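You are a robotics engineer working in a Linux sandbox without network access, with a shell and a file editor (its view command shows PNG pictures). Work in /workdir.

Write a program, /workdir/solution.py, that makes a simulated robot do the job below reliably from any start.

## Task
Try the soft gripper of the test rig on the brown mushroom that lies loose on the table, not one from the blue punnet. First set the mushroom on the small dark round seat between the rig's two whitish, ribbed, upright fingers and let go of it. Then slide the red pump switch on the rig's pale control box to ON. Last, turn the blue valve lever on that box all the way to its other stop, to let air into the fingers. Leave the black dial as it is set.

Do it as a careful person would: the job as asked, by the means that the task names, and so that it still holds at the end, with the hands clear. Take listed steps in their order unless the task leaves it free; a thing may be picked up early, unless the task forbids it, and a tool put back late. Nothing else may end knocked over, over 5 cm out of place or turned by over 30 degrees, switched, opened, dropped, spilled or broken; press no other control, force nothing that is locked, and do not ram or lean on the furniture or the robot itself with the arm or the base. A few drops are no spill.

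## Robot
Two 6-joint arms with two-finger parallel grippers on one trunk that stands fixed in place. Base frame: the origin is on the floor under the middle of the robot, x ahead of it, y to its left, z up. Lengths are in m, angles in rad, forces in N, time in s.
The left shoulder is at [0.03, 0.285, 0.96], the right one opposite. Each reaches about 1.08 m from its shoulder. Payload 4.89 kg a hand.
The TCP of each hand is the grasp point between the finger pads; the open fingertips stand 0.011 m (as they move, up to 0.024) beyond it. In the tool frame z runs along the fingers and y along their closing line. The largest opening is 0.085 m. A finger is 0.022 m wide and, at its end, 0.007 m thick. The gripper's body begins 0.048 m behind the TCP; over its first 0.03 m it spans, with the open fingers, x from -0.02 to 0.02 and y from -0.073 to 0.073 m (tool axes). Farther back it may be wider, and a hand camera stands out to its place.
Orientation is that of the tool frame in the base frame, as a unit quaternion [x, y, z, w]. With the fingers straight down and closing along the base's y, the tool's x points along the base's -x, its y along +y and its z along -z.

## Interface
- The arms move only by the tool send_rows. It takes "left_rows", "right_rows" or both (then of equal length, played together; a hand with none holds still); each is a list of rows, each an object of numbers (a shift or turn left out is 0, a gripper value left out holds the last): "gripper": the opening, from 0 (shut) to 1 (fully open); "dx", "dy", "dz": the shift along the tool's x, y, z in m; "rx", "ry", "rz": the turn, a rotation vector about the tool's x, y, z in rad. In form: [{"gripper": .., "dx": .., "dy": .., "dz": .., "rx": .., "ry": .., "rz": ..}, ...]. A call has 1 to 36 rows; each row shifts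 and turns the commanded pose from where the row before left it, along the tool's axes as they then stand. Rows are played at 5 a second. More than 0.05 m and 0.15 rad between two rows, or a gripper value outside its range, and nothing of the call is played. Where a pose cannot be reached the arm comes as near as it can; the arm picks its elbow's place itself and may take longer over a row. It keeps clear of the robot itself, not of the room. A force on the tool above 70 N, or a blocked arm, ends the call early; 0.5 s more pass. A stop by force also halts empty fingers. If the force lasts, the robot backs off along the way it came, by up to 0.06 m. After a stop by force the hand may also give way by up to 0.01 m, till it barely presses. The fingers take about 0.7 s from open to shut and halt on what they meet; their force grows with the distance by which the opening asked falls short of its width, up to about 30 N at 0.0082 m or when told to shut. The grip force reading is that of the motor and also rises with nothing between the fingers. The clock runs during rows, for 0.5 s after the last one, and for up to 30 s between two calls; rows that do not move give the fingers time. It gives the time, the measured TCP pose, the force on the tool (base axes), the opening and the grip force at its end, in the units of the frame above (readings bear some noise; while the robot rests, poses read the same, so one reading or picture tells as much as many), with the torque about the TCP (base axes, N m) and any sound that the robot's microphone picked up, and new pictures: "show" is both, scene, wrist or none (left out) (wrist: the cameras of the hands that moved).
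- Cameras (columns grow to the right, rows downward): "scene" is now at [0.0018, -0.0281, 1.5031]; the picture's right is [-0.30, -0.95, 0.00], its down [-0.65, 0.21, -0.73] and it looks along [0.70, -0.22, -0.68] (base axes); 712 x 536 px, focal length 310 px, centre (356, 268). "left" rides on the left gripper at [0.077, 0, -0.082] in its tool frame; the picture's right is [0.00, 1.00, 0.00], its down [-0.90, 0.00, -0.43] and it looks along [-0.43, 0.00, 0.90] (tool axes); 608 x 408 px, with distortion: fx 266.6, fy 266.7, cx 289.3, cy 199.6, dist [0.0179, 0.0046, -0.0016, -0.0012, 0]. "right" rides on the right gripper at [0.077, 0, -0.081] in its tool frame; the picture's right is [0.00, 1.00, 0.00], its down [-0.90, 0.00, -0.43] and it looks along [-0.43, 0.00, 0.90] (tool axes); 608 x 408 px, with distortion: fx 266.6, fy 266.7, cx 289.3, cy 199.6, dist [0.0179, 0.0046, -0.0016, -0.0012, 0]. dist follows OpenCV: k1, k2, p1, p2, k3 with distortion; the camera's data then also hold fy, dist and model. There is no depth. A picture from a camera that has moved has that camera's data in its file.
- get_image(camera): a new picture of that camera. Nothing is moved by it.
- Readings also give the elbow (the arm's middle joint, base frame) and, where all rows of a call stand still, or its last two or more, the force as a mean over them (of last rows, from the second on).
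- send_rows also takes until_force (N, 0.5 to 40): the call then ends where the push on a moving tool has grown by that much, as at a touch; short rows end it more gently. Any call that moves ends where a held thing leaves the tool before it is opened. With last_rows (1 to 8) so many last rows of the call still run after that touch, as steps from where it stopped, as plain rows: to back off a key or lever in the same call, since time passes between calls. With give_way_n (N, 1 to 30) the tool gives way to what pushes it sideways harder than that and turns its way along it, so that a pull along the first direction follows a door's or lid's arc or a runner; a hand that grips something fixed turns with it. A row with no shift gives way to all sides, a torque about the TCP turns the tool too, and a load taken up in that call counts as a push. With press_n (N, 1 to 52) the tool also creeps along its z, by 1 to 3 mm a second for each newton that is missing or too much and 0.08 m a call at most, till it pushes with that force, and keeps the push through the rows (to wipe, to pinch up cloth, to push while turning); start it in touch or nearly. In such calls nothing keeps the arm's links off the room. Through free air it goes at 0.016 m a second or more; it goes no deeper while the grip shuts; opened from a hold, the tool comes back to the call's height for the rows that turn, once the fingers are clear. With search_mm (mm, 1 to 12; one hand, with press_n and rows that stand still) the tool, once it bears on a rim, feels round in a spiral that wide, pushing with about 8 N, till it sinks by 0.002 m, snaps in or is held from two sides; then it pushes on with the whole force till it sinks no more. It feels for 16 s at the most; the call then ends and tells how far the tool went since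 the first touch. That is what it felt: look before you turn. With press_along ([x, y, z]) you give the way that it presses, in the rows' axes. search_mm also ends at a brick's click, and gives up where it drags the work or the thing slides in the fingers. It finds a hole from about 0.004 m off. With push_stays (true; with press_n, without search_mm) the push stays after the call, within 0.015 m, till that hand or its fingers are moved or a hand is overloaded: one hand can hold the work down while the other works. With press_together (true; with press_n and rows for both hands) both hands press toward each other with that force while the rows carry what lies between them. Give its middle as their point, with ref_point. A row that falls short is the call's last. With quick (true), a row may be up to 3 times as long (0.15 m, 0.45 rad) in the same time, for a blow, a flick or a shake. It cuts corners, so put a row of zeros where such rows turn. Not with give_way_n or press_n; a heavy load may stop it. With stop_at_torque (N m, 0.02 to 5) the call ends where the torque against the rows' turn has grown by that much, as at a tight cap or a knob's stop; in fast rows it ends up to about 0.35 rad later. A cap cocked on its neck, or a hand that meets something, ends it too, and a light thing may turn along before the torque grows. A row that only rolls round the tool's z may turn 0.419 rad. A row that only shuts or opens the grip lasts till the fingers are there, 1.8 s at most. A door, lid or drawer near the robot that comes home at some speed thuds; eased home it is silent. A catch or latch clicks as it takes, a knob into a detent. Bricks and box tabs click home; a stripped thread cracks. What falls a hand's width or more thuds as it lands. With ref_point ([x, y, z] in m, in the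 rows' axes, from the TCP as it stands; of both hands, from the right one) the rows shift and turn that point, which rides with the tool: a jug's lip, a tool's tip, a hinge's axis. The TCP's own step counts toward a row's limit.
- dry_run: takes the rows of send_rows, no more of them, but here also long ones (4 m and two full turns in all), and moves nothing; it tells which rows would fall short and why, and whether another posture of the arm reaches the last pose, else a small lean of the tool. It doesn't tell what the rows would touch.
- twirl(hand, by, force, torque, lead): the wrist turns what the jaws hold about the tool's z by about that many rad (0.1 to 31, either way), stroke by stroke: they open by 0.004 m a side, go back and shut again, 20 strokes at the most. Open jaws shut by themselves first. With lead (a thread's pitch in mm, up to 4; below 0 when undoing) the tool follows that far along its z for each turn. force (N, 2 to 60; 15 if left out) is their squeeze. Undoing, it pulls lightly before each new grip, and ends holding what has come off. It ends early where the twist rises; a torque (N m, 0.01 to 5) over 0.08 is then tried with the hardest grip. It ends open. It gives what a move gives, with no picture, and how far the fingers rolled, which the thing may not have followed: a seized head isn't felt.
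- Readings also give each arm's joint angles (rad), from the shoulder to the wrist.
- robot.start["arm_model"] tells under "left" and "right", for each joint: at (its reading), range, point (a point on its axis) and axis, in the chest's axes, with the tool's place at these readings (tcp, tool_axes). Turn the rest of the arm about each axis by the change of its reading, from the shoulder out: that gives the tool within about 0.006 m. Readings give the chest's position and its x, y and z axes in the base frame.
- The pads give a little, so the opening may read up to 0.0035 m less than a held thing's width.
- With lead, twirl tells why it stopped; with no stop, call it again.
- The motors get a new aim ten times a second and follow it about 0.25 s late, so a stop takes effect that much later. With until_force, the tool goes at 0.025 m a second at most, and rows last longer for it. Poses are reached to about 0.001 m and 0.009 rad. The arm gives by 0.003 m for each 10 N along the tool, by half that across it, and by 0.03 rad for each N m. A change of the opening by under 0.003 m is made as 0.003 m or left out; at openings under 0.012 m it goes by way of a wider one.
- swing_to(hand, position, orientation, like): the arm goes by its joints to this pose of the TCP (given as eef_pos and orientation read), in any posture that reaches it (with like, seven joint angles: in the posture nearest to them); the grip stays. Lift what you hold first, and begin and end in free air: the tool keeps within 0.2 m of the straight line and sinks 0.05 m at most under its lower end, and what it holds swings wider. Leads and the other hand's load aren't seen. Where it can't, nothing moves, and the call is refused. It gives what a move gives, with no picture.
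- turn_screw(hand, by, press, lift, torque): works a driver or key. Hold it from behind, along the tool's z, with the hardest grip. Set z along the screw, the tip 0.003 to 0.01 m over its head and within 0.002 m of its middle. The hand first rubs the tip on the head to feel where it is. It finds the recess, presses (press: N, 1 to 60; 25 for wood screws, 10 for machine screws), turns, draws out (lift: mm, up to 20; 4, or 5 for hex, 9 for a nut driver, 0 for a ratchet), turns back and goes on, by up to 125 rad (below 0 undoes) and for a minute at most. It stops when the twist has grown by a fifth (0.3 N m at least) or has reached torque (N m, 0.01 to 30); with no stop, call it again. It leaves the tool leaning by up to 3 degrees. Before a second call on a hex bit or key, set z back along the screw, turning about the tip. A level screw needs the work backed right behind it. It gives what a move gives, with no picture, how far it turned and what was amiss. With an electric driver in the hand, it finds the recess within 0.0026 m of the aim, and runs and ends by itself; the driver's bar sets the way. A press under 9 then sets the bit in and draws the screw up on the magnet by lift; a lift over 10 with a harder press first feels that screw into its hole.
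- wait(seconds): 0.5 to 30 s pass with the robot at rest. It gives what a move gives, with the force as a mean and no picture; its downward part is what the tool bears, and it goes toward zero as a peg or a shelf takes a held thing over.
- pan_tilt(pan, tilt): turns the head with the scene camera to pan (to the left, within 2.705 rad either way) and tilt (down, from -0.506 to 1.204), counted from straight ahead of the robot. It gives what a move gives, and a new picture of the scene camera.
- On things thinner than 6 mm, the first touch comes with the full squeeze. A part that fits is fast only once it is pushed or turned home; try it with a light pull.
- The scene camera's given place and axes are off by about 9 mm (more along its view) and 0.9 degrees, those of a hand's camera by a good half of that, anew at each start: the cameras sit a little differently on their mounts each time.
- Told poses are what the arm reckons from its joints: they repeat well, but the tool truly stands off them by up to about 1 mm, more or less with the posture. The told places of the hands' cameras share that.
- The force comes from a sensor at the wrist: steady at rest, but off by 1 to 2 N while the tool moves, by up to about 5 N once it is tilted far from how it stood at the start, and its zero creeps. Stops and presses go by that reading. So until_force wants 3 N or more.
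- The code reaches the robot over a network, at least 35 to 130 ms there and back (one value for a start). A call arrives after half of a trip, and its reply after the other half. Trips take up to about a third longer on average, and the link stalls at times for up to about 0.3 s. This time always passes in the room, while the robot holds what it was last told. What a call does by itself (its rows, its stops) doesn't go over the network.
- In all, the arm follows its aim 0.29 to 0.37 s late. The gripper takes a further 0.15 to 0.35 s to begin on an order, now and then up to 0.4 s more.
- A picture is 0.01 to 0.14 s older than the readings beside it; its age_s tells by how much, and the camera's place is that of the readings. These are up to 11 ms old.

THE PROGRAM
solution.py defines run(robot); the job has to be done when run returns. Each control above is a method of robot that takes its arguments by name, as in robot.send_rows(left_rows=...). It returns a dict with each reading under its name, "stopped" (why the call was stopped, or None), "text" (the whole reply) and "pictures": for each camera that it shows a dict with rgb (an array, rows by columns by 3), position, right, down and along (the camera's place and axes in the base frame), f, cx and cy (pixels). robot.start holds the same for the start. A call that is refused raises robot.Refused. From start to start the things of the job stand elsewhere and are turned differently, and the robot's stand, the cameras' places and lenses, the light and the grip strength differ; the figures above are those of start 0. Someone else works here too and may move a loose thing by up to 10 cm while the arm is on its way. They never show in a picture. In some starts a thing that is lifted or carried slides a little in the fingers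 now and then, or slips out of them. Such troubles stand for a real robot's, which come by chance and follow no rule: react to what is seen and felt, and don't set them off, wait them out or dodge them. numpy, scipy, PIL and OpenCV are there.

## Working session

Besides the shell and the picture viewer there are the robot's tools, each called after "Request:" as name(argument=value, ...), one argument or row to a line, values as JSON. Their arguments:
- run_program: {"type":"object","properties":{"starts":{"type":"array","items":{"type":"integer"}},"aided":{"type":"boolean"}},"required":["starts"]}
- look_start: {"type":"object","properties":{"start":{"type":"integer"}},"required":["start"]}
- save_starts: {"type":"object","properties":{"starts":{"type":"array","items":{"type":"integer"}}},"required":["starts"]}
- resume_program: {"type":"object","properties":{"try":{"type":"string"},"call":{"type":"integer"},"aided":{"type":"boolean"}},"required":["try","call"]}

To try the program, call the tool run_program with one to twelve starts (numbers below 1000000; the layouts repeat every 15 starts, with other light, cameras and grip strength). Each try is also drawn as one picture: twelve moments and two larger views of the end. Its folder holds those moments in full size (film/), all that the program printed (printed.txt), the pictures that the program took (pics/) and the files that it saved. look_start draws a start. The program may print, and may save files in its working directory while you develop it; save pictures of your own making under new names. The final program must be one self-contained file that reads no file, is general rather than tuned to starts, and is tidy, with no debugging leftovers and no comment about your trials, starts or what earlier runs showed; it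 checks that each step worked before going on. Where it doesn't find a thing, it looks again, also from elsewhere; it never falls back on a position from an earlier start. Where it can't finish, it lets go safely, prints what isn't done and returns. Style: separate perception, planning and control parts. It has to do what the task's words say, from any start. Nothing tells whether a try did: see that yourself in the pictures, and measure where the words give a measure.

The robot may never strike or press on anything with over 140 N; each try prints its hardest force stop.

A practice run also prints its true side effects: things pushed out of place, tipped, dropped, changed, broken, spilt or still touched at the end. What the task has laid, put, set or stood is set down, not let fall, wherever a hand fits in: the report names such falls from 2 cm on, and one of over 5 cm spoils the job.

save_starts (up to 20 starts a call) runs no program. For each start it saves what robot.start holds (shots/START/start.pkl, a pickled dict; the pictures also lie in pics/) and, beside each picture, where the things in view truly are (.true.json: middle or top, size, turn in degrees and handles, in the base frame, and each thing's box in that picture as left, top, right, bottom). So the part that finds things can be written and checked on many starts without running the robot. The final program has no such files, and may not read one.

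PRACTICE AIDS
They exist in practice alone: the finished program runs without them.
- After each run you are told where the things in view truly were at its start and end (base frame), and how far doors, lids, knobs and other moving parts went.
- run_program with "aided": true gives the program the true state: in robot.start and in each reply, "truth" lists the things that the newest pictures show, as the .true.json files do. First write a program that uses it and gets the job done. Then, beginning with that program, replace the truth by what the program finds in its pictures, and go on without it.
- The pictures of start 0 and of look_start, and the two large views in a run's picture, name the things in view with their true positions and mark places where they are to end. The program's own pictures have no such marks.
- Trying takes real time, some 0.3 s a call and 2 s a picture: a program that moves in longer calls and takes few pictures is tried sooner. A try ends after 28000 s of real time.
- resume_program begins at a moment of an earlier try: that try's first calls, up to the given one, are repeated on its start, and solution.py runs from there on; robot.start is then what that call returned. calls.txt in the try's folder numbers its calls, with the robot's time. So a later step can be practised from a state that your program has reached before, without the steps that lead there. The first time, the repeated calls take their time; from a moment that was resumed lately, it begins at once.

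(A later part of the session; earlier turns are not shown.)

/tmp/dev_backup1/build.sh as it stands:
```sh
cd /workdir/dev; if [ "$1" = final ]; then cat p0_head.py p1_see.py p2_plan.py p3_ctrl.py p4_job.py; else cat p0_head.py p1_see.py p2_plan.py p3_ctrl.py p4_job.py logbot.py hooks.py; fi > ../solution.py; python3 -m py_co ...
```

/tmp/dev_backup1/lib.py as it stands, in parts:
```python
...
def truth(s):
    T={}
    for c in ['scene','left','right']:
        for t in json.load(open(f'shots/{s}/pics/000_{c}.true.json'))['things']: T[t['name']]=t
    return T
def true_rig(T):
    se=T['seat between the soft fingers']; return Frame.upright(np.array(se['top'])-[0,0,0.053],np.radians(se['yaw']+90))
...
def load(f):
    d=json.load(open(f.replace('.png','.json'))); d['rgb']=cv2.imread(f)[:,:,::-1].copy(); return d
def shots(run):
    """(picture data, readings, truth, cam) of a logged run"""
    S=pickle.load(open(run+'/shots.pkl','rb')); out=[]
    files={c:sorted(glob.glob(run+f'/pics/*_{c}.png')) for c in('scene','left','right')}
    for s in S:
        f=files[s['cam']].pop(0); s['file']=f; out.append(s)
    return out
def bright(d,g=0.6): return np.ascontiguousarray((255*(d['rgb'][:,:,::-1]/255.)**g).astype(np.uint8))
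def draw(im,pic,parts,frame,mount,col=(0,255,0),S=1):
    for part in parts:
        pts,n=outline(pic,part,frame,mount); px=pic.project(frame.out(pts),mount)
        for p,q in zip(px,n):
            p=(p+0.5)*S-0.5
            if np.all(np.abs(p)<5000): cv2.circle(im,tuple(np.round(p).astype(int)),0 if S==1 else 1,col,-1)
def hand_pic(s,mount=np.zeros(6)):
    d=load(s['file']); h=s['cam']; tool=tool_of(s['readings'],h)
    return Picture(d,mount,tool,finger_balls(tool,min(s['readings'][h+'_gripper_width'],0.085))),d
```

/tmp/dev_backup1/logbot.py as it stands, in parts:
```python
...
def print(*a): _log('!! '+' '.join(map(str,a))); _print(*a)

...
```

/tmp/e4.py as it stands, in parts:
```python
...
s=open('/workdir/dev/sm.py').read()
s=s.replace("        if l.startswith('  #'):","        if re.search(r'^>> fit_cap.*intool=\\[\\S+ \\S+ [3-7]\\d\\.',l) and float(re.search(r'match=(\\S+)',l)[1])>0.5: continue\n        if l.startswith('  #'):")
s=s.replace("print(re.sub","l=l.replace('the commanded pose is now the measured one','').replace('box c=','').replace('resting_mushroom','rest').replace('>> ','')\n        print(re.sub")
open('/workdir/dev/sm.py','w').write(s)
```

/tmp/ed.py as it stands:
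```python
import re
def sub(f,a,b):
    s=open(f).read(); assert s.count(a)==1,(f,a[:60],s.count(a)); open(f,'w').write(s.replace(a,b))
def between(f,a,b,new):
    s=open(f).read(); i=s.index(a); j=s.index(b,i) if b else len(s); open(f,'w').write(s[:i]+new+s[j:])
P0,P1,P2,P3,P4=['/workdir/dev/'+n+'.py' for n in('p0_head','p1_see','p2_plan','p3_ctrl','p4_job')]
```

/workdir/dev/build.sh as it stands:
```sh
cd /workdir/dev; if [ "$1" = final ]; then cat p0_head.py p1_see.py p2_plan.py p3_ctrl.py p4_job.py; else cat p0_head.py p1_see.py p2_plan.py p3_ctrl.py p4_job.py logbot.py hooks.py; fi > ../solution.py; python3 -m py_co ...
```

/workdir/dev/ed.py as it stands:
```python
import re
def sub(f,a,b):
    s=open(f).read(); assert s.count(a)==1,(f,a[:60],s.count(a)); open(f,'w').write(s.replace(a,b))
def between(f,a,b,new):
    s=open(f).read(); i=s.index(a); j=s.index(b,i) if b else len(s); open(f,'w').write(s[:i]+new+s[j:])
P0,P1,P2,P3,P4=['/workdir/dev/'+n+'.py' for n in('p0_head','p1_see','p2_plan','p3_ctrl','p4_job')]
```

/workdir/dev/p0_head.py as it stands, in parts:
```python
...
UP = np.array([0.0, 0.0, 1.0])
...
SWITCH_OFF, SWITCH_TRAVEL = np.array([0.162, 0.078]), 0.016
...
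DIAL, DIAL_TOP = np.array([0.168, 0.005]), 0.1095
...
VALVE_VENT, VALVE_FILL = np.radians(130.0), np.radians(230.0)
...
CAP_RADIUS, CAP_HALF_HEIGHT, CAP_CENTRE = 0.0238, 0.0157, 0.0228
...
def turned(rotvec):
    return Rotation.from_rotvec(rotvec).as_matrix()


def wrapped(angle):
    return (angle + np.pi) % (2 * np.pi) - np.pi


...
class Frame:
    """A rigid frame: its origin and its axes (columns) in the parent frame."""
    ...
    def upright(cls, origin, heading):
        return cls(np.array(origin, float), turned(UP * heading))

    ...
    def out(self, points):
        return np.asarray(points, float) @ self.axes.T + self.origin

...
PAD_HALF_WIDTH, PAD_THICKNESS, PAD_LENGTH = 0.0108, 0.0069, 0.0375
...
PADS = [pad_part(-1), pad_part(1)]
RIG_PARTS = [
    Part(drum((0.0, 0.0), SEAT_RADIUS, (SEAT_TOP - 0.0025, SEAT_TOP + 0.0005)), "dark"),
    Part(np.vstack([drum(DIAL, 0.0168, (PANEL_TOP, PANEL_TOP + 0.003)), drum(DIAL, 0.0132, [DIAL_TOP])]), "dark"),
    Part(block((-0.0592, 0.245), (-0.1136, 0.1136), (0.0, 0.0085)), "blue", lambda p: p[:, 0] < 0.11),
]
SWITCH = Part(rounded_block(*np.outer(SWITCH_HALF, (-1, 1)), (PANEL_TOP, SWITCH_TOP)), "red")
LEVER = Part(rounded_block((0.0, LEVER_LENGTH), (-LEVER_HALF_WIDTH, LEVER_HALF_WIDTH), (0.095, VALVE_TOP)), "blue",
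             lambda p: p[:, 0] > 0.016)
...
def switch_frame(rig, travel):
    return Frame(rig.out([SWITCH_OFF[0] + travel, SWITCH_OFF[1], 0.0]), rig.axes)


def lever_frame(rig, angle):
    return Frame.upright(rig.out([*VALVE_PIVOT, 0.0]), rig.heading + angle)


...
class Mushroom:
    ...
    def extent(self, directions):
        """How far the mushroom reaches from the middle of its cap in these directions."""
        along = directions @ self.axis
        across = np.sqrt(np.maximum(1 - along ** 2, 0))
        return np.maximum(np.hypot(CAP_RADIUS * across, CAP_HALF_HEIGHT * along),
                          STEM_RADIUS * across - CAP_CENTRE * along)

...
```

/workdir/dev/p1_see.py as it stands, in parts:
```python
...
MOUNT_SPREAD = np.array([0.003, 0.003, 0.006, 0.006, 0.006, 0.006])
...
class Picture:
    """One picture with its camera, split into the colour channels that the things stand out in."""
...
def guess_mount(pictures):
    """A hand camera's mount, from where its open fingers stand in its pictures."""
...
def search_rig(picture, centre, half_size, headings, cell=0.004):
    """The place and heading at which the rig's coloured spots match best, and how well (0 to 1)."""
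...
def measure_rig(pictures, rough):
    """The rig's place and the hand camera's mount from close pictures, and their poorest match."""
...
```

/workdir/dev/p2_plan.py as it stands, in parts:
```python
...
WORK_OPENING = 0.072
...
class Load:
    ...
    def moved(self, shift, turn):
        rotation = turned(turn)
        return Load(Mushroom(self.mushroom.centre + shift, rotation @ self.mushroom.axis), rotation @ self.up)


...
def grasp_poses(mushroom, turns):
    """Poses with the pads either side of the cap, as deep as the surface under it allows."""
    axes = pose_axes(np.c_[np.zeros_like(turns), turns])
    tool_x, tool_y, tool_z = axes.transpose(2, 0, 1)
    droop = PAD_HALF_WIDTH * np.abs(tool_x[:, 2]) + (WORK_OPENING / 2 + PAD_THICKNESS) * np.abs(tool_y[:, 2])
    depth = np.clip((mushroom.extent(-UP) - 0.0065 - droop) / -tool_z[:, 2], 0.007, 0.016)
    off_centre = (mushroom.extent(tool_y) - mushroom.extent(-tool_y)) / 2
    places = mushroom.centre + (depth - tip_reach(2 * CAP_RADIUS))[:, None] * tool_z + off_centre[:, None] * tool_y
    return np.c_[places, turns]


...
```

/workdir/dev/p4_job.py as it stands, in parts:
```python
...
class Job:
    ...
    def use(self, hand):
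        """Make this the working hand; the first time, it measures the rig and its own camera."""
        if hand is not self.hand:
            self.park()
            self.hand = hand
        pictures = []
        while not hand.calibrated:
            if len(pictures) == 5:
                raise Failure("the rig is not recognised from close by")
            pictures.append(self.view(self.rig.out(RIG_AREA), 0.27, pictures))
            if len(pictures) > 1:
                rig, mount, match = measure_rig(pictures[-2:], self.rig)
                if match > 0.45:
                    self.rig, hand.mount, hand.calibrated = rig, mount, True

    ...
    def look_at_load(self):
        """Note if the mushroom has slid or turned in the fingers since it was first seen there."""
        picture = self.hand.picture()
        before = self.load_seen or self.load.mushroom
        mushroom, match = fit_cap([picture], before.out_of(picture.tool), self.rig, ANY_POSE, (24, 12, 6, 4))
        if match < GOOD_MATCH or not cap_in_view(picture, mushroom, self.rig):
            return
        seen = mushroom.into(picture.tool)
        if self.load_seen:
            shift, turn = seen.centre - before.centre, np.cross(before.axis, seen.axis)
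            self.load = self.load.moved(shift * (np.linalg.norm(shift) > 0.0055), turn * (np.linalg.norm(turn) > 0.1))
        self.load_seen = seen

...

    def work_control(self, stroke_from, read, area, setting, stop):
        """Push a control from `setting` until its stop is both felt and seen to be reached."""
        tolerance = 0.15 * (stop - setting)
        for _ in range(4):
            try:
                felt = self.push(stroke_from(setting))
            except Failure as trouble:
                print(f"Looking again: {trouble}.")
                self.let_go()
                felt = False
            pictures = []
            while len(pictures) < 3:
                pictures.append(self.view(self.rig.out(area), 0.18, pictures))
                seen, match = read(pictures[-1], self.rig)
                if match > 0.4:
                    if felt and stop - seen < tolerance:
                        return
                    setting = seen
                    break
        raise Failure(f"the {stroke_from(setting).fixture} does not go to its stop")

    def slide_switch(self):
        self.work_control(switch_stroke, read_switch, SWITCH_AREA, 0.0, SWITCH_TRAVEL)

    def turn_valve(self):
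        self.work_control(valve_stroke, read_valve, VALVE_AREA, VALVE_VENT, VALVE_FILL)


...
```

```bash
cd /workdir; cat > /tmp/c.py <<'E'
exec(open('dev/lib.py').read())
run='runs/009_start7'
S=shots(run); P=[s for s in S[3:] if s['cam']!='scene'][:2]
print([l for l in open(run+'/log.txt') if 'search_rig' in l])
tr=true_rig(P[0]['truth'])
sc=[s for s in S[3:] if s['cam']=='scene'][0]
rough,_=search_rig(Picture(load(sc['file'])),np.array([0.6,0,0.8]),0.75,np.radians(np.arange(0,360,3)))
pics,ds=zip(*[hand_pic(s) for s in P])
rig,mount,match=measure_rig(list(pics),rough); print(rig.origin,np.degrees(rig.heading),match, pics[0].mount)
for p in pics:
    r,sc=search_rig(p,rough.origin,0.08,rough.heading+np.radians(np.arange(-12.,12.1)),0.002); print(r.origin,np.degrees(r.heading),sc)
ims=[]
for p,d in zip(pics,ds):
    im=cv2.resize(bright(d,0.8),None,fx=2,fy=2)
    draw(im,p,RIG_PARTS,rig,mount,S=2); draw(im,p,[SWITCH],switch_frame(rig,0),mount,S=2);draw(im,p,[LEVER],lever_frame(rig,VALVE_VENT),mount,S=2); draw(im,p,PADS,p.tool,mount,S=2)
    ims.append(im[:700,100:1100])
cv2.imwrite('/tmp/v.png',np.vstack(ims))
E
python3 /tmp/c.py
```

```text
['>> search_rig [ 0.686 -0.166  0.8  ] 0.00 err [-19.0 -16.0 0.0] 0.00 score 0.96 (0.3s)\n']
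[ 0.70638514 -0.13941571  0.79744164] -3.875353581040672 0.7015406978059908 [ 0.00427674 -0.0009158  -0.00285454  0.00095433  0.00427038  0.00346112]
[ 0.704 -0.132  0.8  ] -6.000000000000001 0.9643461
[ 0.704 -0.162  0.8  ] 4.0 0.9556651
```

View /tmp/v.png

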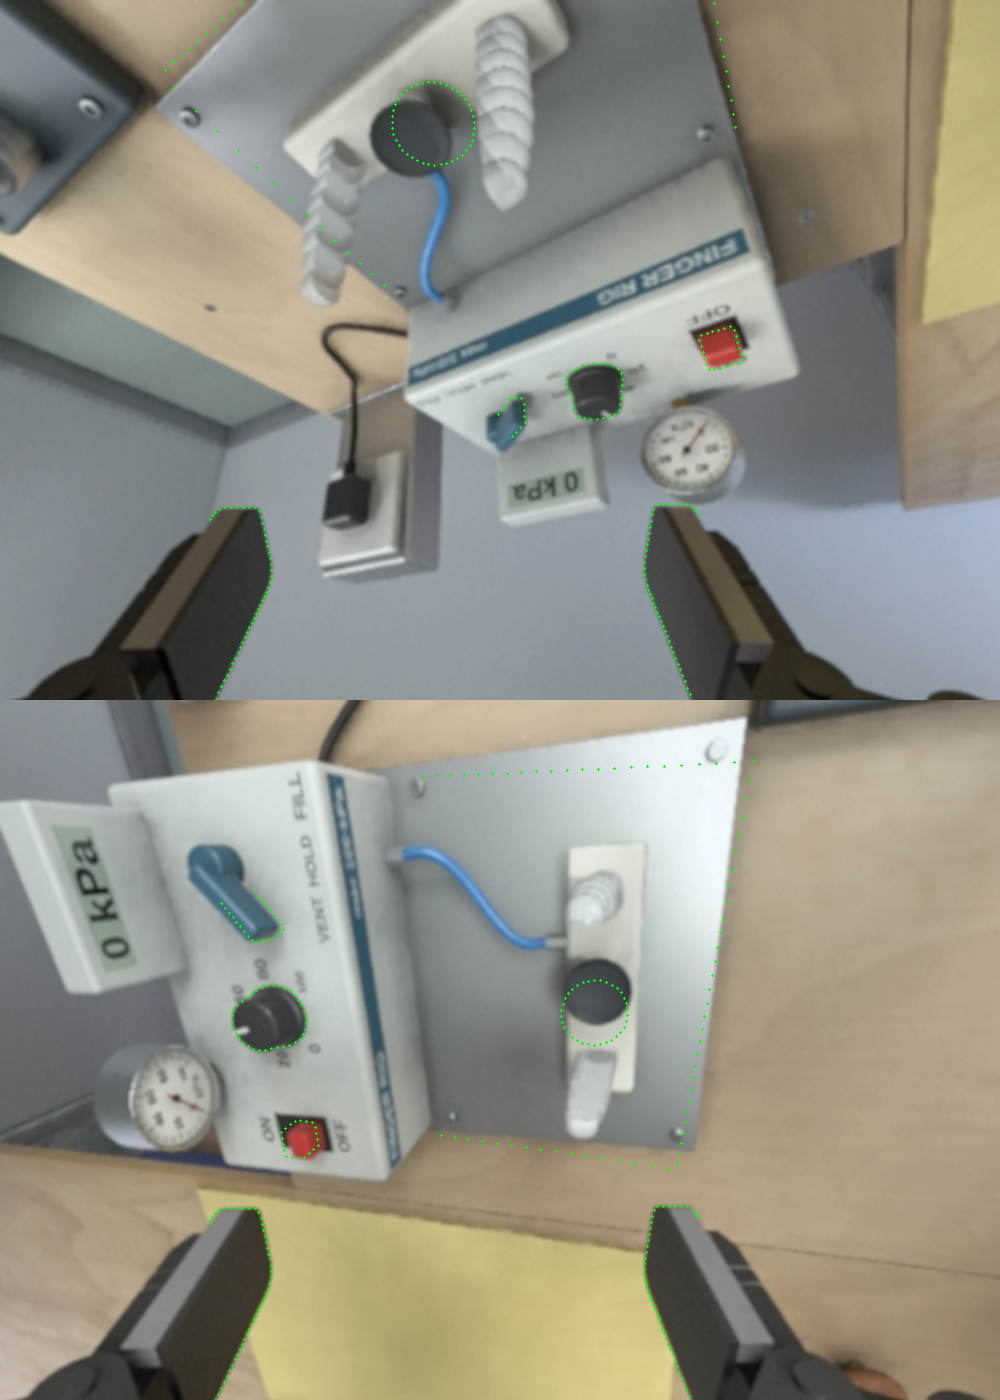

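```bash
cd /workdir; cat > /tmp/e5.py <<'E'
exec(open('/workdir/dev/ed.py').read())
between(P1,'def measure_rig','def round_spots','''def rig_from(numbers):
    return Frame.upright(numbers[:3], numbers[3])


def lock_on_rig(pictures, rough):
    """The rig's place whose outlines match best, out of fits begun at several headings."""
    headings = rough.heading + np.radians(np.arange(-12.0, 12.1))
    spotted = [search_rig(p, rough.origin, 0.08, headings, 0.002) for p in pictures]
    dial = max(spotted, key=lambda found: found[1])[0].out([*DIAL, 0.0])
    guesses = [np.r_[dial - turned(heading * UP) @ [*DIAL, 0.0], heading] for heading in headings[::3]]
    sightings = [(p, [part], lambda n, p=p: (rig_from(n), p.mount)) for p in pictures for part in RIG_PARTS]
    fits = [fit_outlines(sightings, guess, lambda n, guess=guess: (n - guess) / [0.02, 0.02, 0.005, 0.1], (12, 8, 5),
                         rig_from(guess)) for guess in guesses + [np.r_[rough.origin, rough.heading]]]
    return rig_from(max(fits, key=lambda fit: sum(fit[1]))[0])


def measure_rig(pictures, rough):
    """The rig's place and the hand camera's mount from close pictures, and how well most fixed parts match."""
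    mount = guess_mount(pictures)
    for picture in pictures:
        picture.mount = mount
    rig = lock_on_rig(pictures, rough)
    travel, angle = (max((read(p, rig) for p in pictures), key=lambda r: r[1])[0] for read in (read_switch, read_valve))
    guess = np.r_[rig.origin, rig.heading, travel, angle, mount]
    sightings = [(p, [part], lambda n: (rig_from(n), n[6:])) for part in RIG_PARTS for p in pictures]
    for p in pictures:
        sightings += [(p, [SWITCH], lambda n: (switch_frame(rig_from(n), n[4]), n[6:])),
                      (p, [LEVER], lambda n: (lever_frame(rig_from(n), n[5]), n[6:])),
                      (p, PADS, lambda n, tool=p.tool: (tool, n[6:]))]
    numbers, shares = fit_outlines(sightings, guess, lambda n: np.r_[(n - guess)[:6] / 0.05, 2 * n[6:] / MOUNT_SPREAD],
                                   (8, 5, 3, 3), rig)
    by_part = np.reshape(shares[:len(RIG_PARTS) * len(pictures)], (len(RIG_PARTS), -1))
    return rig_from(numbers), numbers[6:], np.median(by_part.mean(axis=1))


''')
E
python3 /tmp/e5.py; cat > dev/t13.py <<'E'
exec(open('dev/lib.py').read())
import re
_fo=fit_outlines
def fit_outlines(*a,**k):
    global last
    last=_fo(*a,**k); return last
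rng=np.random.default_rng(0)
for run in sum([sorted(glob.glob('runs/'+a+'*')) for a in sys.argv[1:]],[]):
    S=shots(run); L=open(run+'/log.txt').read().split('\n')
    for i,l in enumerate(L):
        if 'measure_rig' not in l: continue
        n=int(re.match(r'  #(\d+)',L[i-1])[1]); P=[s for s in S if s['n']<=n][-2:]
        tr=true_rig(truth(int(run.split('start')[1])%15))
        rough=Frame.upright(tr.origin+rng.normal(size=3)*[.015,.015,0],tr.heading+rng.normal()*0.05)
        t=time.time(); rig,mount,match=measure_rig([hand_pic(s)[0] for s in P],rough)
        print(run[5:],P[0]['cam'][0],((rig.origin-tr.origin)*1000).round(1),round(np.degrees(wrapped(rig.heading-tr.heading)),2),f'{match:.2f}',np.round(last[1],1),f'{time.time()-t:.0f}s')
E
python3 dev/t13.py 004 008 009
```

```text
004_start0 r [-0.1  0.9  0.1] 0.01 0.89 [0.8 0.8 0.9 1.  0.8 1.  0.7 0.9 0.9 0.8 0.9 0.9] 2s
004_start1 r [0.1 1.  1.5] -0.26 0.86 [0.7 0.8 0.9 0.9 0.9 0.9 0.8 0.7 0.9 0.7 1.  0.7] 3s
004_start1 l [-0.3  0.1  1.2] 0.08 0.93 [0.7 0.9 0.9 0.9 1.  0.9 0.7 0.9 0.8 0.7 0.8 0.8] 2s
008_start10 l [0.9 1.1 0.2] -0.43 0.91 [0.9 0.9 1.  1.  0.9 0.9 0.8 0.9 0.9 0.7 0.9 0.8] 3s
008_start13 r [ 0.5 -0.7  0.9] -0.2 0.93 [1.  1.  0.9 1.  0.9 0.9 0.9 0.8 0.8 0.8 0.6 0.8] 2s
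008_start3 l [1.8 0.4 0.5] -0.19 0.91 [0.9 0.9 1.  1.  1.  0.9 0.7 0.9 0.9 0.8 0.8 0.8] 2s
008_start3 r [ 0.2 -0.9  1.9] 0.17 0.88 [0.4 0.  0.9 1.  0.8 0.9 0.7 0.7 0.8 0.7 0.9 1. ] 2s
008_start7 l [ 0.4 -0.5  0.5] -0.25 0.87 [0.8 0.9 0.9 0.9 0.8 1.  0.8 0.6 0.9 0.8 1.  0.9] 2s
008_start7 r [ 1.7 -0.2  2. ] -0.16 0.83 [0.5 0.1 0.9 1.  0.8 0.9 0.8 0.6 1.  0.7 0.7 0.8] 3s
009_start2 l [0.2 1.1 0.5] -0.15 0.93 [0.9 0.9 0.9 1.  0.9 1.  0.8 0.6 0.8 0.8 1.  0.9] 3s
009_start6 r [ 1.6 -0.5  1.1] -0.46 0.94 [1.  1.  0.9 1.  0.8 0.9 0.8 0.6 0.9 0.8 0.6 0.8] 2s
009_start7 l [ 0.3 -0.5  0.6] -0.18 0.88 [0.8 0.9 0.8 0.9 0.8 1.  0.9 0.6 0.9 0.8 0.9 1. ] 2s
009_start8 r [-0.6 -0.1  0.5] -0.15 0.94 [1.  1.  0.9 1.  0.8 0.9 0.8 0.8 0.9 0.8 0.6 0.8] 2s
```

```bash
cd /workdir; cat > /tmp/e6.py <<'E'
exec(open('/workdir/dev/ed.py').read())
sub(P4,'if match > 0.45:','if match > 0.6:')
sub(P4,'''            self.load = self.load.moved(shift * (np.linalg.norm(shift) > 0.0055), turn * (np.linalg.norm(turn) > 0.1))
''','''            slid, tipped = shift[2] > 0.005, np.linalg.norm(turn) > 0.1
            self.load = self.load.moved(slid * shift * [1, 0, 1], tipped * turn)
''')
sub(P2,'''(WORK_OPENING / 2 + PAD_THICKNESS) * np.abs(tool_y[:, 2])
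    depth = np.clip((mushroom.extent(-UP) - 0.0065 - droop) / -tool_z[:, 2], 0.007, 0.016)''','''(CAP_RADIUS + PAD_THICKNESS) * np.abs(tool_y[:, 2])
    depth = np.clip((mushroom.extent(-UP) - 0.0035 - droop) / -tool_z[:, 2], 0.007, 0.017)''')
sub(P4,'''read, area, setting, stop):''','''read, area, setting, stop, tolerance):''')
sub(P4,'''        tolerance = 0.15 * (stop - setting)
''','')
sub(P4,'0.0, SWITCH_TRAVEL)\n','0.0, SWITCH_TRAVEL, 0.0035)\n')
sub(P4,'VALVE_VENT, VALVE_FILL)\n','VALVE_VENT, VALVE_FILL, np.radians(10.0))\n')
E
python3 /tmp/e6.py; sh dev/build.sh
```

```text
1509 ../solution.py
```

Request:
run_program(
  starts=[7,4,5,9,11,12,14],
  aided=true,
)

```text
start 7: the program ran to its end; ended at 171 s after 79 calls; force stops 0; side effects: none; picture: runs/010_start7/film.png
truly, at the start (base frame, m): brown mushroom middle [0.525, 0.136, 0.819], turned 119.0 degrees; seat between the soft fingers top [0.705, -0.15, 0.853], turned -90.0 degrees; air pump switch middle [0.867, -0.072, 0.897], slid to 0.0 (shut 0.0, open 0.016); air valve middle [0.875, -0.211, 0.901], turned to -50.0 degrees (shut -50.0, open 50.0); force gauge middle [0.511, -0.33, 1.042], slid to -0.0 (shut 0.0, open 0.065); tester lever middle [0.601, -0.381, 1.122], turned to -0.0 degrees (shut 0.0, open 90.0); gauge power key middle [0.478, -0.314, 0.995], slid to -0.0 (shut 0.0, open 0.002); gauge zero key middle [0.478, -0.346, 0.995], slid to -0.0 (shut 0.0, open 0.002); right soft finger tip middle [0.705, -0.196, 0.908], turned to -0.0 degrees (shut 0.0, open 40.0)
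truly, at the end (base frame, m): brown mushroom middle [0.703, -0.151, 0.873], turned -131.0 degrees; seat between the soft fingers top [0.705, -0.15, 0.853], turned -90.0 degrees; air pump switch middle [0.883, -0.072, 0.897], slid to 0.016 (shut 0.0, open 0.016); air valve middle [0.875, -0.23, 0.901], turned to 50.0 degrees (shut -50.0, open 50.0); tester lever middle [0.601, -0.381, 1.122], turned to -0.0 degrees (shut 0.0, open 90.0); force gauge middle [0.511, -0.33, 1.042], slid to -0.0 (shut 0.0, open 0.065); gauge zero key middle [0.478, -0.346, 0.995], slid to -0.0 (shut 0.0, open 0.002); gauge power key middle [0.478, -0.314, 0.995], slid to -0.0 (shut 0.0, open 0.002)
truly, parts that move: air pump switch slides from 0 (shut) to 16 (open) mm: 0 at the start, 0 to 16 on the way, 16 at the end; air valve turns from -50 (shut) to 50 (open) degrees: -50 at the start, -50 to 50 on the way, 50 at the end; force gauge slides from 0 (shut) to 65 (open) mm: -0 at the start, -0 to -0 on the way, -0 at the end; tester lever turns from 0 (shut) to 90 (open) degrees: -0 at the start, -0 to -0 on the way, -0 at the end; gauge power key slides from 0 (shut) to 2 (open) mm: -0 at the start, -0 to -0 on the way, -0 at the end; gauge zero key slides from 0 (shut) to 2 (open) mm: -0 at the start, -0 to -0 on the way, -0 at the end; right soft finger tip turns from 0 (shut) to 40 (open) degrees: -0 at the start, -0 to 12.8 on the way, 12.8 at the end; left soft finger tip turns from 0 (shut) to 40 (open) degrees: -0 at the start, -0 to 12.8 on the way, 12.8 at the end
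Looking again: the mushroom is no longer where it was.
Done: the mushroom is on the seat, the pump is on and the valve is open.

start 4: the program ran to its end; ended at 170 s after 78 calls; force stops 0; side effects: none; picture: runs/010_start4/film.png
truly, at the start (base frame, m): brown mushroom middle [0.895, 0.069, 0.819], turned -68.0 degrees; seat between the soft fingers top [0.739, -0.039, 0.853], turned 135.0 degrees; air pump switch middle [0.68, -0.209, 0.897], slid to 0.0 (shut 0.0, open 0.016); air valve middle [0.576, -0.116, 0.901], turned to -50.0 degrees (shut -50.0, open 50.0); tester lever middle [0.649, 0.197, 1.122], turned to -0.0 degrees (shut 0.0, open 90.0); finger rig plug middle [0.441, -0.018, 0.915], turned 135.0 degrees; pressure regulator middle [0.624, -0.161, 0.898], turned to 120.0 degrees (shut 0.0, open 270.0); force gauge middle [0.749, 0.225, 1.042], slid to -0.0 (shut 0.0, open 0.065); right soft finger tip middle [0.707, -0.006, 0.908], turned to -0.0 degrees (shut 0.0, open 40.0); finger rig cord middle [0.497, -0.015, 0.818]; left soft finger tip middle [0.771, -0.071, 0.908], turned to -0.0 degrees (shut 0.0, open 40.0); right soft finger upper link middle [0.706, -0.006, 0.885], turned to -0.1 degrees (shut 0.0, open 40.0)
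truly, at the end (base frame, m): brown mushroom middle [0.738, -0.038, 0.873], turned 25.0 degrees; seat between the soft fingers top [0.739, -0.039, 0.853], turned 135.0 degrees; air pump switch middle [0.668, -0.22, 0.897], slid to 0.016 (shut 0.0, open 0.016); air valve middle [0.562, -0.103, 0.901], turned to 50.0 degrees (shut -50.0, open 50.0)
truly, parts that move: air pump switch slides from 0 (shut) to 16 (open) mm: 0 at the start, 0 to 16 on the way, 16 at the end; air valve turns from -50 (shut) to 50 (open) degrees: -50 at the start, -50 to 50 on the way, 50 at the end; tester lever turns from 0 (shut) to 90 (open) degrees: -0 at the start, -0 to -0 on the way, -0 at the end; pressure regulator turns from 0 (shut) to 270 (open) degrees: 120 at the start, 120 to 120 on the way, 120 at the end; force gauge slides from 0 (shut) to 65 (open) mm: -0 at the start, -0 to -0 on the way, -0 at the end; right soft finger tip turns from 0 (shut) to 40 (open) degrees: -0 at the start, -0 to 12.8 on the way, 12.8 at the end; left soft finger tip turns from 0 (shut) to 40 (open) degrees: -0 at the start, -0 to 12.8 on the way, 12.8 at the end; right soft finger upper link turns from 0 (shut) to 40 (open) degrees: -0.1 at the start, -0.1 to 11.7 on the way, 11.7 at the end
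Looking again: the mushroom is no longer where it was.
Done: the mushroom is on the seat, the pump is on and the valve is open.

start 5: the program ran to its end; ended at 501 s after 252 calls; force stops 0; side effects: none; picture: runs/010_start5/film.png
truly, at the start (base frame, m): brown mushroom middle [0.806, 0.368, 0.819], turned -51.0 degrees; seat between the soft fingers top [0.675, -0.18, 0.853], turned -135.0 degrees; air pump switch middle [0.845, -0.24, 0.897], slid to 0.0 (shut 0.0, open 0.016); air valve middle [0.753, -0.343, 0.901], turned to -50.0 degrees (shut -50.0, open 50.0); tester lever middle [0.439, -0.27, 1.122], turned to -0.0 degrees (shut 0.0, open 90.0); force gauge middle [0.411, -0.171, 1.042], slid to -0.0 (shut 0.0, open 0.065); gauge zero key middle [0.376, -0.158, 0.995], slid to -0.0 (shut 0.0, open 0.002); gauge power key middle [0.399, -0.136, 0.995], slid to -0.0 (shut 0.0, open 0.002); finger rig plug middle [0.655, -0.478, 0.915], turned -135.0 degrees; right soft finger tip middle [0.643, -0.213, 0.908], turned to -0.0 degrees (shut 0.0, open 40.0); right soft finger upper link middle [0.642, -0.213, 0.885], turned to -0.1 degrees (shut 0.0, open 40.0); right soft finger lower link middle [0.642, -0.213, 0.862], turned to -0.1 degrees (shut 0.0, open 40.0); right soft finger root middle [0.642, -0.213, 0.839], turned to -0.2 degrees (shut 0.0, open 40.0); left soft finger tip middle [0.708, -0.148, 0.908], turned to -0.0 degrees (shut 0.0, open 40.0); finger rig cord middle [0.652, -0.422, 0.818]; pressure regulator middle [0.798, -0.295, 0.898], turned to 120.0 degrees (shut 0.0, open 270.0)
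truly, at the end (base frame, m): brown mushroom middle [0.677, -0.18, 0.873], turned -52.0 degrees; seat between the soft fingers top [0.675, -0.18, 0.853], turned -135.0 degrees; air pump switch middle [0.856, -0.251, 0.897], slid to 0.016 (shut 0.0, open 0.016); air valve middle [0.739, -0.357, 0.901], turned to 50.0 degrees (shut -50.0, open 50.0); tester lever middle [0.439, -0.27, 1.122], turned to -0.0 degrees (shut 0.0, open 90.0)
truly, parts that move: air pump switch slides from 0 (shut) to 16 (open) mm: 0 at the start, 0 to 16 on the way, 16 at the end; air valve turns from -50 (shut) to 50 (open) degrees: -50 at the start, -50 to 50 on the way, 50 at the end; tester lever turns from 0 (shut) to 90 (open) degrees: -0 at the start, -0 to -0 on the way, -0 at the end; force gauge slides from 0 (shut) to 65 (open) mm: -0 at the start, -0 to -0 on the way, -0 at the end; gauge zero key slides from 0 (shut) to 2 (open) mm: -0 at the start, -0 to -0 on the way, -0 at the end; gauge power key slides from 0 (shut) to 2 (open) mm: -0 at the start, -0 to -0 on the way, -0 at the end; right soft finger tip turns from 0 (shut) to 40 (open) degrees: -0 at the start, -0 to 12.2 on the way, 12.2 at the end; right soft finger upper link turns from 0 (shut) to 40 (open) degrees: -0.1 at the start, -0.1 to 11.7 on the way, 11.7 at the end
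Looking again: the left hand did not get there (stopped in row 32 (left hand): the held thing left the tool; the commanded pose is now the measured one).
Looking again: the mushroom is no longer where it was.
Looking again: the mushroom is no longer where it was.
Looking again: the left hand did not get there (stopped in row 20 (left hand): the held thing left the tool; the commanded pose is now the measured one).
Looking again: no hand can take the mushroom where it lies.
Looking again: the left hand did not get there (stopped in row 21 (left hand): the held thing left the tool; the commanded pose is now the measured one).
Looking again: the left hand did not get there (stopped in row 18 (left hand): the held thing left the tool; the commanded pose is now the measured one).
Looking again: the left hand did not get there (stopped in row 11 (left hand): the held thing left the tool; the commanded pose is now the measured one).
Done: the mushroom is on the seat, the pump is on and the valve is open.

start 9: the program ran to its end; ended at 154 s after 67 calls; force stops 0; side effects: none; picture: runs/010_start9/film.png
truly, at the start (base frame, m): brown mushroom middle [0.342, 0.252, 0.819], turned 167.0 degrees; seat between the soft fingers top [0.655, -0.1, 0.853], turned -90.0 degrees; air valve middle [0.825, -0.16, 0.901], turned to -50.0 degrees (shut -50.0, open 50.0); tester lever middle [0.552, -0.33, 1.122], turned to -0.0 degrees (shut 0.0, open 90.0); force gauge middle [0.461, -0.28, 1.042], slid to -0.0 (shut 0.0, open 0.065); gauge zero key middle [0.428, -0.296, 0.995], slid to -0.0 (shut 0.0, open 0.002); gauge power key middle [0.428, -0.264, 0.995], slid to -0.0 (shut 0.0, open 0.002); lime middle [0.47, 0.409, 0.824]; left soft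 finger tip middle [0.655, -0.054, 0.908], turned to -0.0 degrees (shut 0.0, open 40.0); right soft finger tip middle [0.655, -0.146, 0.908], turned to -0.0 degrees (shut 0.0, open 40.0); left soft finger upper link middle [0.655, -0.053, 0.885], turned to -0.1 degrees (shut 0.0, open 40.0); right soft finger upper link middle [0.655, -0.147, 0.885], turned to -0.1 degrees (shut 0.0, open 40.0); left soft finger lower link middle [0.655, -0.053, 0.862], turned to -0.1 degrees (shut 0.0, open 40.0)
truly, at the end (base frame, m): brown mushroom middle [0.651, -0.099, 0.873], turned 110.0 degrees; seat between the soft fingers top [0.655, -0.1, 0.853], turned -90.0 degrees; air pump switch middle [0.833, -0.022, 0.897], slid to 0.016 (shut 0.0, open 0.016); air valve middle [0.825, -0.18, 0.901], turned to 50.0 degrees (shut -50.0, open 50.0); tester lever middle [0.552, -0.33, 1.122], turned to -0.0 degrees (shut 0.0, open 90.0); force gauge middle [0.461, -0.28, 1.042], slid to -0.0 (shut 0.0, open 0.065); gauge zero key middle [0.428, -0.296, 0.995], slid to -0.0 (shut 0.0, open 0.002); gauge power key middle [0.428, -0.264, 0.995], slid to -0.0 (shut 0.0, open 0.002)
truly, parts that move: air valve turns from -50 (shut) to 50 (open) degrees: -50 at the start, -50 to 50 on the way, 50 at the end; tester lever turns from 0 (shut) to 90 (open) degrees: -0 at the start, -0 to -0 on the way, -0 at the end; force gauge slides from 0 (shut) to 65 (open) mm: -0 at the start, -0 to -0 on the way, -0 at the end; gauge zero key slides from 0 (shut) to 2 (open) mm: -0 at the start, -0 to -0 on the way, -0 at the end; gauge power key slides from 0 (shut) to 2 (open) mm: -0 at the start, -0 to -0 on the way, -0 at the end; left soft finger tip turns from 0 (shut) to 40 (open) degrees: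 -0 at the start, -0 to 12.8 on the way, 12.8 at the end; right soft finger tip turns from 0 (shut) to 40 (open) degrees: -0 at the start, -0 to 12.8 on the way, 12.8 at the end; left soft finger upper link turns from 0 (shut) to 40 (open) degrees: -0.1 at the start, -0.1 to 11.9 on the way, 11.9 at the end
Done: the mushroom is on the seat, the pump is on and the valve is open.

start 11: the program ran to its end; ended at 149 s after 67 calls; force stops 0; side effects: none; picture: runs/010_start11/film.png
truly, at the start (base frame, m): brown mushroom middle [0.325, 0.232, 0.819], turned -153.0 degrees; seat between the soft fingers top [0.655, -0.1, 0.853], turned -90.0 degrees; air pump switch middle [0.817, -0.022, 0.897], slid to 0.0 (shut 0.0, open 0.016); air valve middle [0.825, -0.161, 0.901], turned to -50.0 degrees (shut -50.0, open 50.0); tester lever middle [0.552, -0.331, 1.122], turned to -0.0 degrees (shut 0.0, open 90.0); force gauge middle [0.461, -0.28, 1.042], slid to -0.0 (shut 0.0, open 0.065); gauge power key middle [0.428, -0.264, 0.995], slid to -0.0 (shut 0.0, open 0.002); gauge zero key middle [0.428, -0.296, 0.995], slid to -0.0 (shut 0.0, open 0.002); right soft finger tip middle [0.655, -0.146, 0.908], turned to -0.0 degrees (shut 0.0, open 40.0); left soft finger tip middle [0.655, -0.054, 0.908], turned to -0.0 degrees (shut 0.0, open 40.0); right soft finger upper link middle [0.655, -0.147, 0.885], turned to -0.1 degrees (shut 0.0, open 40.0); left soft finger upper link middle [0.655, -0.053, 0.885], turned to -0.1 degrees (shut 0.0, open 40.0); right soft finger lower link middle [0.655, -0.147, 0.862], turned to -0.1 degrees (shut 0.0, open 40.0)
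truly, at the end (base frame, m): brown mushroom middle [0.655, -0.098, 0.873], turned 158.0 degrees; seat between the soft fingers top [0.655, -0.1, 0.853], turned -90.0 degrees; air pump switch middle [0.833, -0.022, 0.897], slid to 0.016 (shut 0.0, open 0.016); air valve middle [0.825, -0.18, 0.901], turned to 50.0 degrees (shut -50.0, open 50.0); tester lever middle [0.552, -0.331, 1.122], turned to -0.0 degrees (shut 0.0, open 90.0); force gauge middle [0.461, -0.28, 1.042], slid to -0.0 (shut 0.0, open 0.065); gauge zero key middle [0.428, -0.296, 0.995], slid to -0.0 (shut 0.0, open 0.002); gauge power key middle [0.428, -0.264, 0.995], slid to -0.0 (shut 0.0, open 0.002)
truly, parts that move: air pump switch slides from 0 (shut) to 16 (open) mm: 0 at the start, 0 to 16 on the way, 16 at the end; air valve turns from -50 (shut) to 50 (open) degrees: -50 at the start, -50 to 50 on the way, 50 at the end; tester lever turns from 0 (shut) to 90 (open) degrees: -0 at the start, -0 to -0 on the way, -0 at the end; force gauge slides from 0 (shut) to 65 (open) mm: -0 at the start, -0 to -0 on the way, -0 at the end; gauge power key slides from 0 (shut) to 2 (open) mm: -0 at the start, -0 to -0 on the way, -0 at the end; gauge zero key slides from 0 (shut) to 2 (open) mm: -0 at the start, -0 to -0 on the way, -0 at the end; right soft finger tip turns from 0 (shut) to 40 (open) degrees: -0 at the start, -0 to 12.8 on the way, 12.8 at the end; left soft finger tip turns from 0 (shut) to 40 (open) degrees: -0 at the start, -0 to 12.8 on the way, 12.8 at the end
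Done: the mushroom is on the seat, the pump is on and the valve is open.

start 12: the program ran to its end; ended at 162 s after 78 calls; force stops 0; side effects: none; picture: runs/010_start12/film.png
truly, at the start (base frame, m): brown mushroom middle [0.516, 0.279, 0.819], turned 159.0 degrees; seat between the soft fingers top [0.705, -0.15, 0.853], turned -90.0 degrees; air pump switch middle [0.867, -0.072, 0.897], slid to 0.0 (shut 0.0, open 0.016); air valve middle [0.875, -0.211, 0.901], turned to -50.0 degrees (shut -50.0, open 50.0); tester lever middle [0.601, -0.381, 1.122], turned to -0.0 degrees (shut 0.0, open 90.0); force gauge middle [0.511, -0.33, 1.042], slid to -0.0 (shut 0.0, open 0.065); gauge power key middle [0.478, -0.314, 0.995], slid to -0.0 (shut 0.0, open 0.002); gauge zero key middle [0.478, -0.346, 0.995], slid to -0.0 (shut 0.0, open 0.002); right soft finger tip middle [0.705, -0.196, 0.908], turned to -0.0 degrees (shut 0.0, open 40.0); right soft finger upper link middle [0.705, -0.197, 0.885], turned to -0.1 degrees (shut 0.0, open 40.0); left soft finger tip middle [0.705, -0.104, 0.908], turned to -0.0 degrees (shut 0.0, open 40.0); right soft finger lower link middle [0.705, -0.197, 0.862], turned to -0.1 degrees (shut 0.0, open 40.0); left soft finger upper link middle [0.705, -0.103, 0.885], turned to -0.1 degrees (shut 0.0, open 40.0); right soft finger root middle [0.705, -0.197, 0.839], turned to -0.2 degrees (shut 0.0, open 40.0); left soft finger lower link middle [0.705, -0.103, 0.862], turned to -0.1 degrees (shut 0.0, open 40.0)
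truly, at the end (base frame, m): brown mushroom middle [0.706, -0.15, 0.873], turned 137.0 degrees; seat between the soft fingers top [0.705, -0.15, 0.853], turned -90.0 degrees; air pump switch middle [0.883, -0.072, 0.897], slid to 0.016 (shut 0.0, open 0.016); air valve middle [0.875, -0.23, 0.901], turned to 50.0 degrees (shut -50.0, open 50.0); tester lever middle [0.601, -0.381, 1.122], turned to -0.0 degrees (shut 0.0, open 90.0); force gauge middle [0.511, -0.33, 1.042], slid to -0.0 (shut 0.0, open 0.065); gauge zero key middle [0.478, -0.346, 0.995], slid to -0.0 (shut 0.0, open 0.002); gauge power key middle [0.478, -0.314, 0.995], slid to -0.0 (shut 0.0, open 0.002)
truly, parts that move: air pump switch slides from 0 (shut) to 16 (open) mm: 0 at the start, 0 to 16 on the way, 16 at the end; air valve turns from -50 (shut) to 50 (open) degrees: -50 at the start, -50 to 50 on the way, 50 at the end; tester lever turns from 0 (shut) to 90 (open) degrees: -0 at the start, -0 to -0 on the way, -0 at the end; force gauge slides from 0 (shut) to 65 (open) mm: -0 at the start, -0 to -0 on the way, -0 at the end; gauge power key slides from 0 (shut) to 2 (open) mm: -0 at the start, -0 to -0 on the way, -0 at the end; gauge zero key slides from 0 (shut) to 2 (open) mm: -0 at the start, -0 to -0 on the way, -0 at the end; right soft finger tip turns from 0 (shut) to 40 (open) degrees: -0 at the start, -0 to 12.8 on the way, 12.8 at the end; right soft finger upper link turns from 0 (shut) to 40 (open) degrees: -0.1 at the start, -0.1 to 11.7 on the way, 11.7 at the end
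Looking again: the mushroom is no longer where it was.
Done: the mushroom is on the seat, the pump is on and the valve is open.

start 14: the program ran to its end; ended at 165 s after 78 calls; force stops 0; side effects: none; picture: runs/010_start14/film.png
truly, at the start (base frame, m): brown mushroom middle [0.337, 0.119, 0.819], turned 96.0 degrees; seat between the soft fingers top [0.655, 0.0, 0.853], turned -90.0 degrees; air pump switch middle [0.817, 0.078, 0.897], slid to 0.0 (shut 0.0, open 0.016); air valve middle [0.825, -0.061, 0.901], turned to -50.0 degrees (shut -50.0, open 50.0); tester lever middle [0.552, -0.231, 1.122], turned to -0.0 degrees (shut 0.0, open 90.0); force gauge middle [0.461, -0.18, 1.042], slid to -0.0 (shut 0.0, open 0.065); gauge zero key middle [0.428, -0.196, 0.995], slid to -0.0 (shut 0.0, open 0.002); gauge power key middle [0.428, -0.164, 0.995], slid to -0.0 (shut 0.0, open 0.002); left soft finger tip middle [0.655, 0.046, 0.908], turned to -0.0 degrees (shut 0.0, open 40.0); left soft finger upper link middle [0.655, 0.047, 0.885], turned to -0.1 degrees (shut 0.0, open 40.0); left soft finger lower link middle [0.655, 0.047, 0.862], turned to -0.1 degrees (shut 0.0, open 40.0); right soft finger tip middle [0.655, -0.046, 0.908], turned to -0.0 degrees (shut 0.0, open 40.0); left soft finger root middle [0.655, 0.047, 0.839], turned to -0.2 degrees (shut 0.0, open 40.0); right soft finger upper link middle [0.655, -0.047, 0.885], turned to -0.1 degrees (shut 0.0, open 40.0); right soft finger lower link middle [0.655, -0.047, 0.862], turned to -0.1 degrees (shut 0.0, open 40.0); right soft finger root middle [0.655, -0.047, 0.839], turned to -0.2 degrees (shut 0.0, open 40.0)
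truly, at the end (base frame, m): brown mushroom middle [0.654, 0.001, 0.873], turned 106.0 degrees; seat between the soft fingers top [0.655, 0.0, 0.853], turned -90.0 degrees; air pump switch middle [0.833, 0.078, 0.897], slid to 0.016 (shut 0.0, open 0.016); air valve middle [0.825, -0.08, 0.901], turned to 50.0 degrees (shut -50.0, open 50.0); tester lever middle [0.552, -0.231, 1.122], turned to -0.0 degrees (shut 0.0, open 90.0); force gauge middle [0.461, -0.18, 1.042], slid to -0.0 (shut 0.0, open 0.065)
truly, parts that move: air pump switch slides from 0 (shut) to 16 (open) mm: 0 at the start, 0 to 16 on the way, 16 at the end; air valve turns from -50 (shut) to 50 (open) degrees: -50 at the start, -50 to 50 on the way, 50 at the end; tester lever turns from 0 (shut) to 90 (open) degrees: -0 at the start, -0 to -0 on the way, -0 at the end; force gauge slides from 0 (shut) to 65 (open) mm: -0 at the start, -0 to -0 on the way, -0 at the end; gauge zero key slides from 0 (shut) to 2 (open) mm: -0 at the start, -0 to -0 on the way, -0 at the end; gauge power key slides from 0 (shut) to 2 (open) mm: -0 at the start, -0 to -0 on the way, -0 at the end; left soft finger tip turns from 0 (shut) to 40 (open) degrees: -0 at the start, -0 to 12.8 on the way, 12.8 at the end; left soft finger upper link turns from 0 (shut) to 40 (open) degrees: -0.1 at the start, -0.1 to 11.9 on the way, 11.9 at the end
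Looking again: the mushroom is no longer where it was.
Done: the mushroom is on the seat, the pump is on and the valve is open.
```

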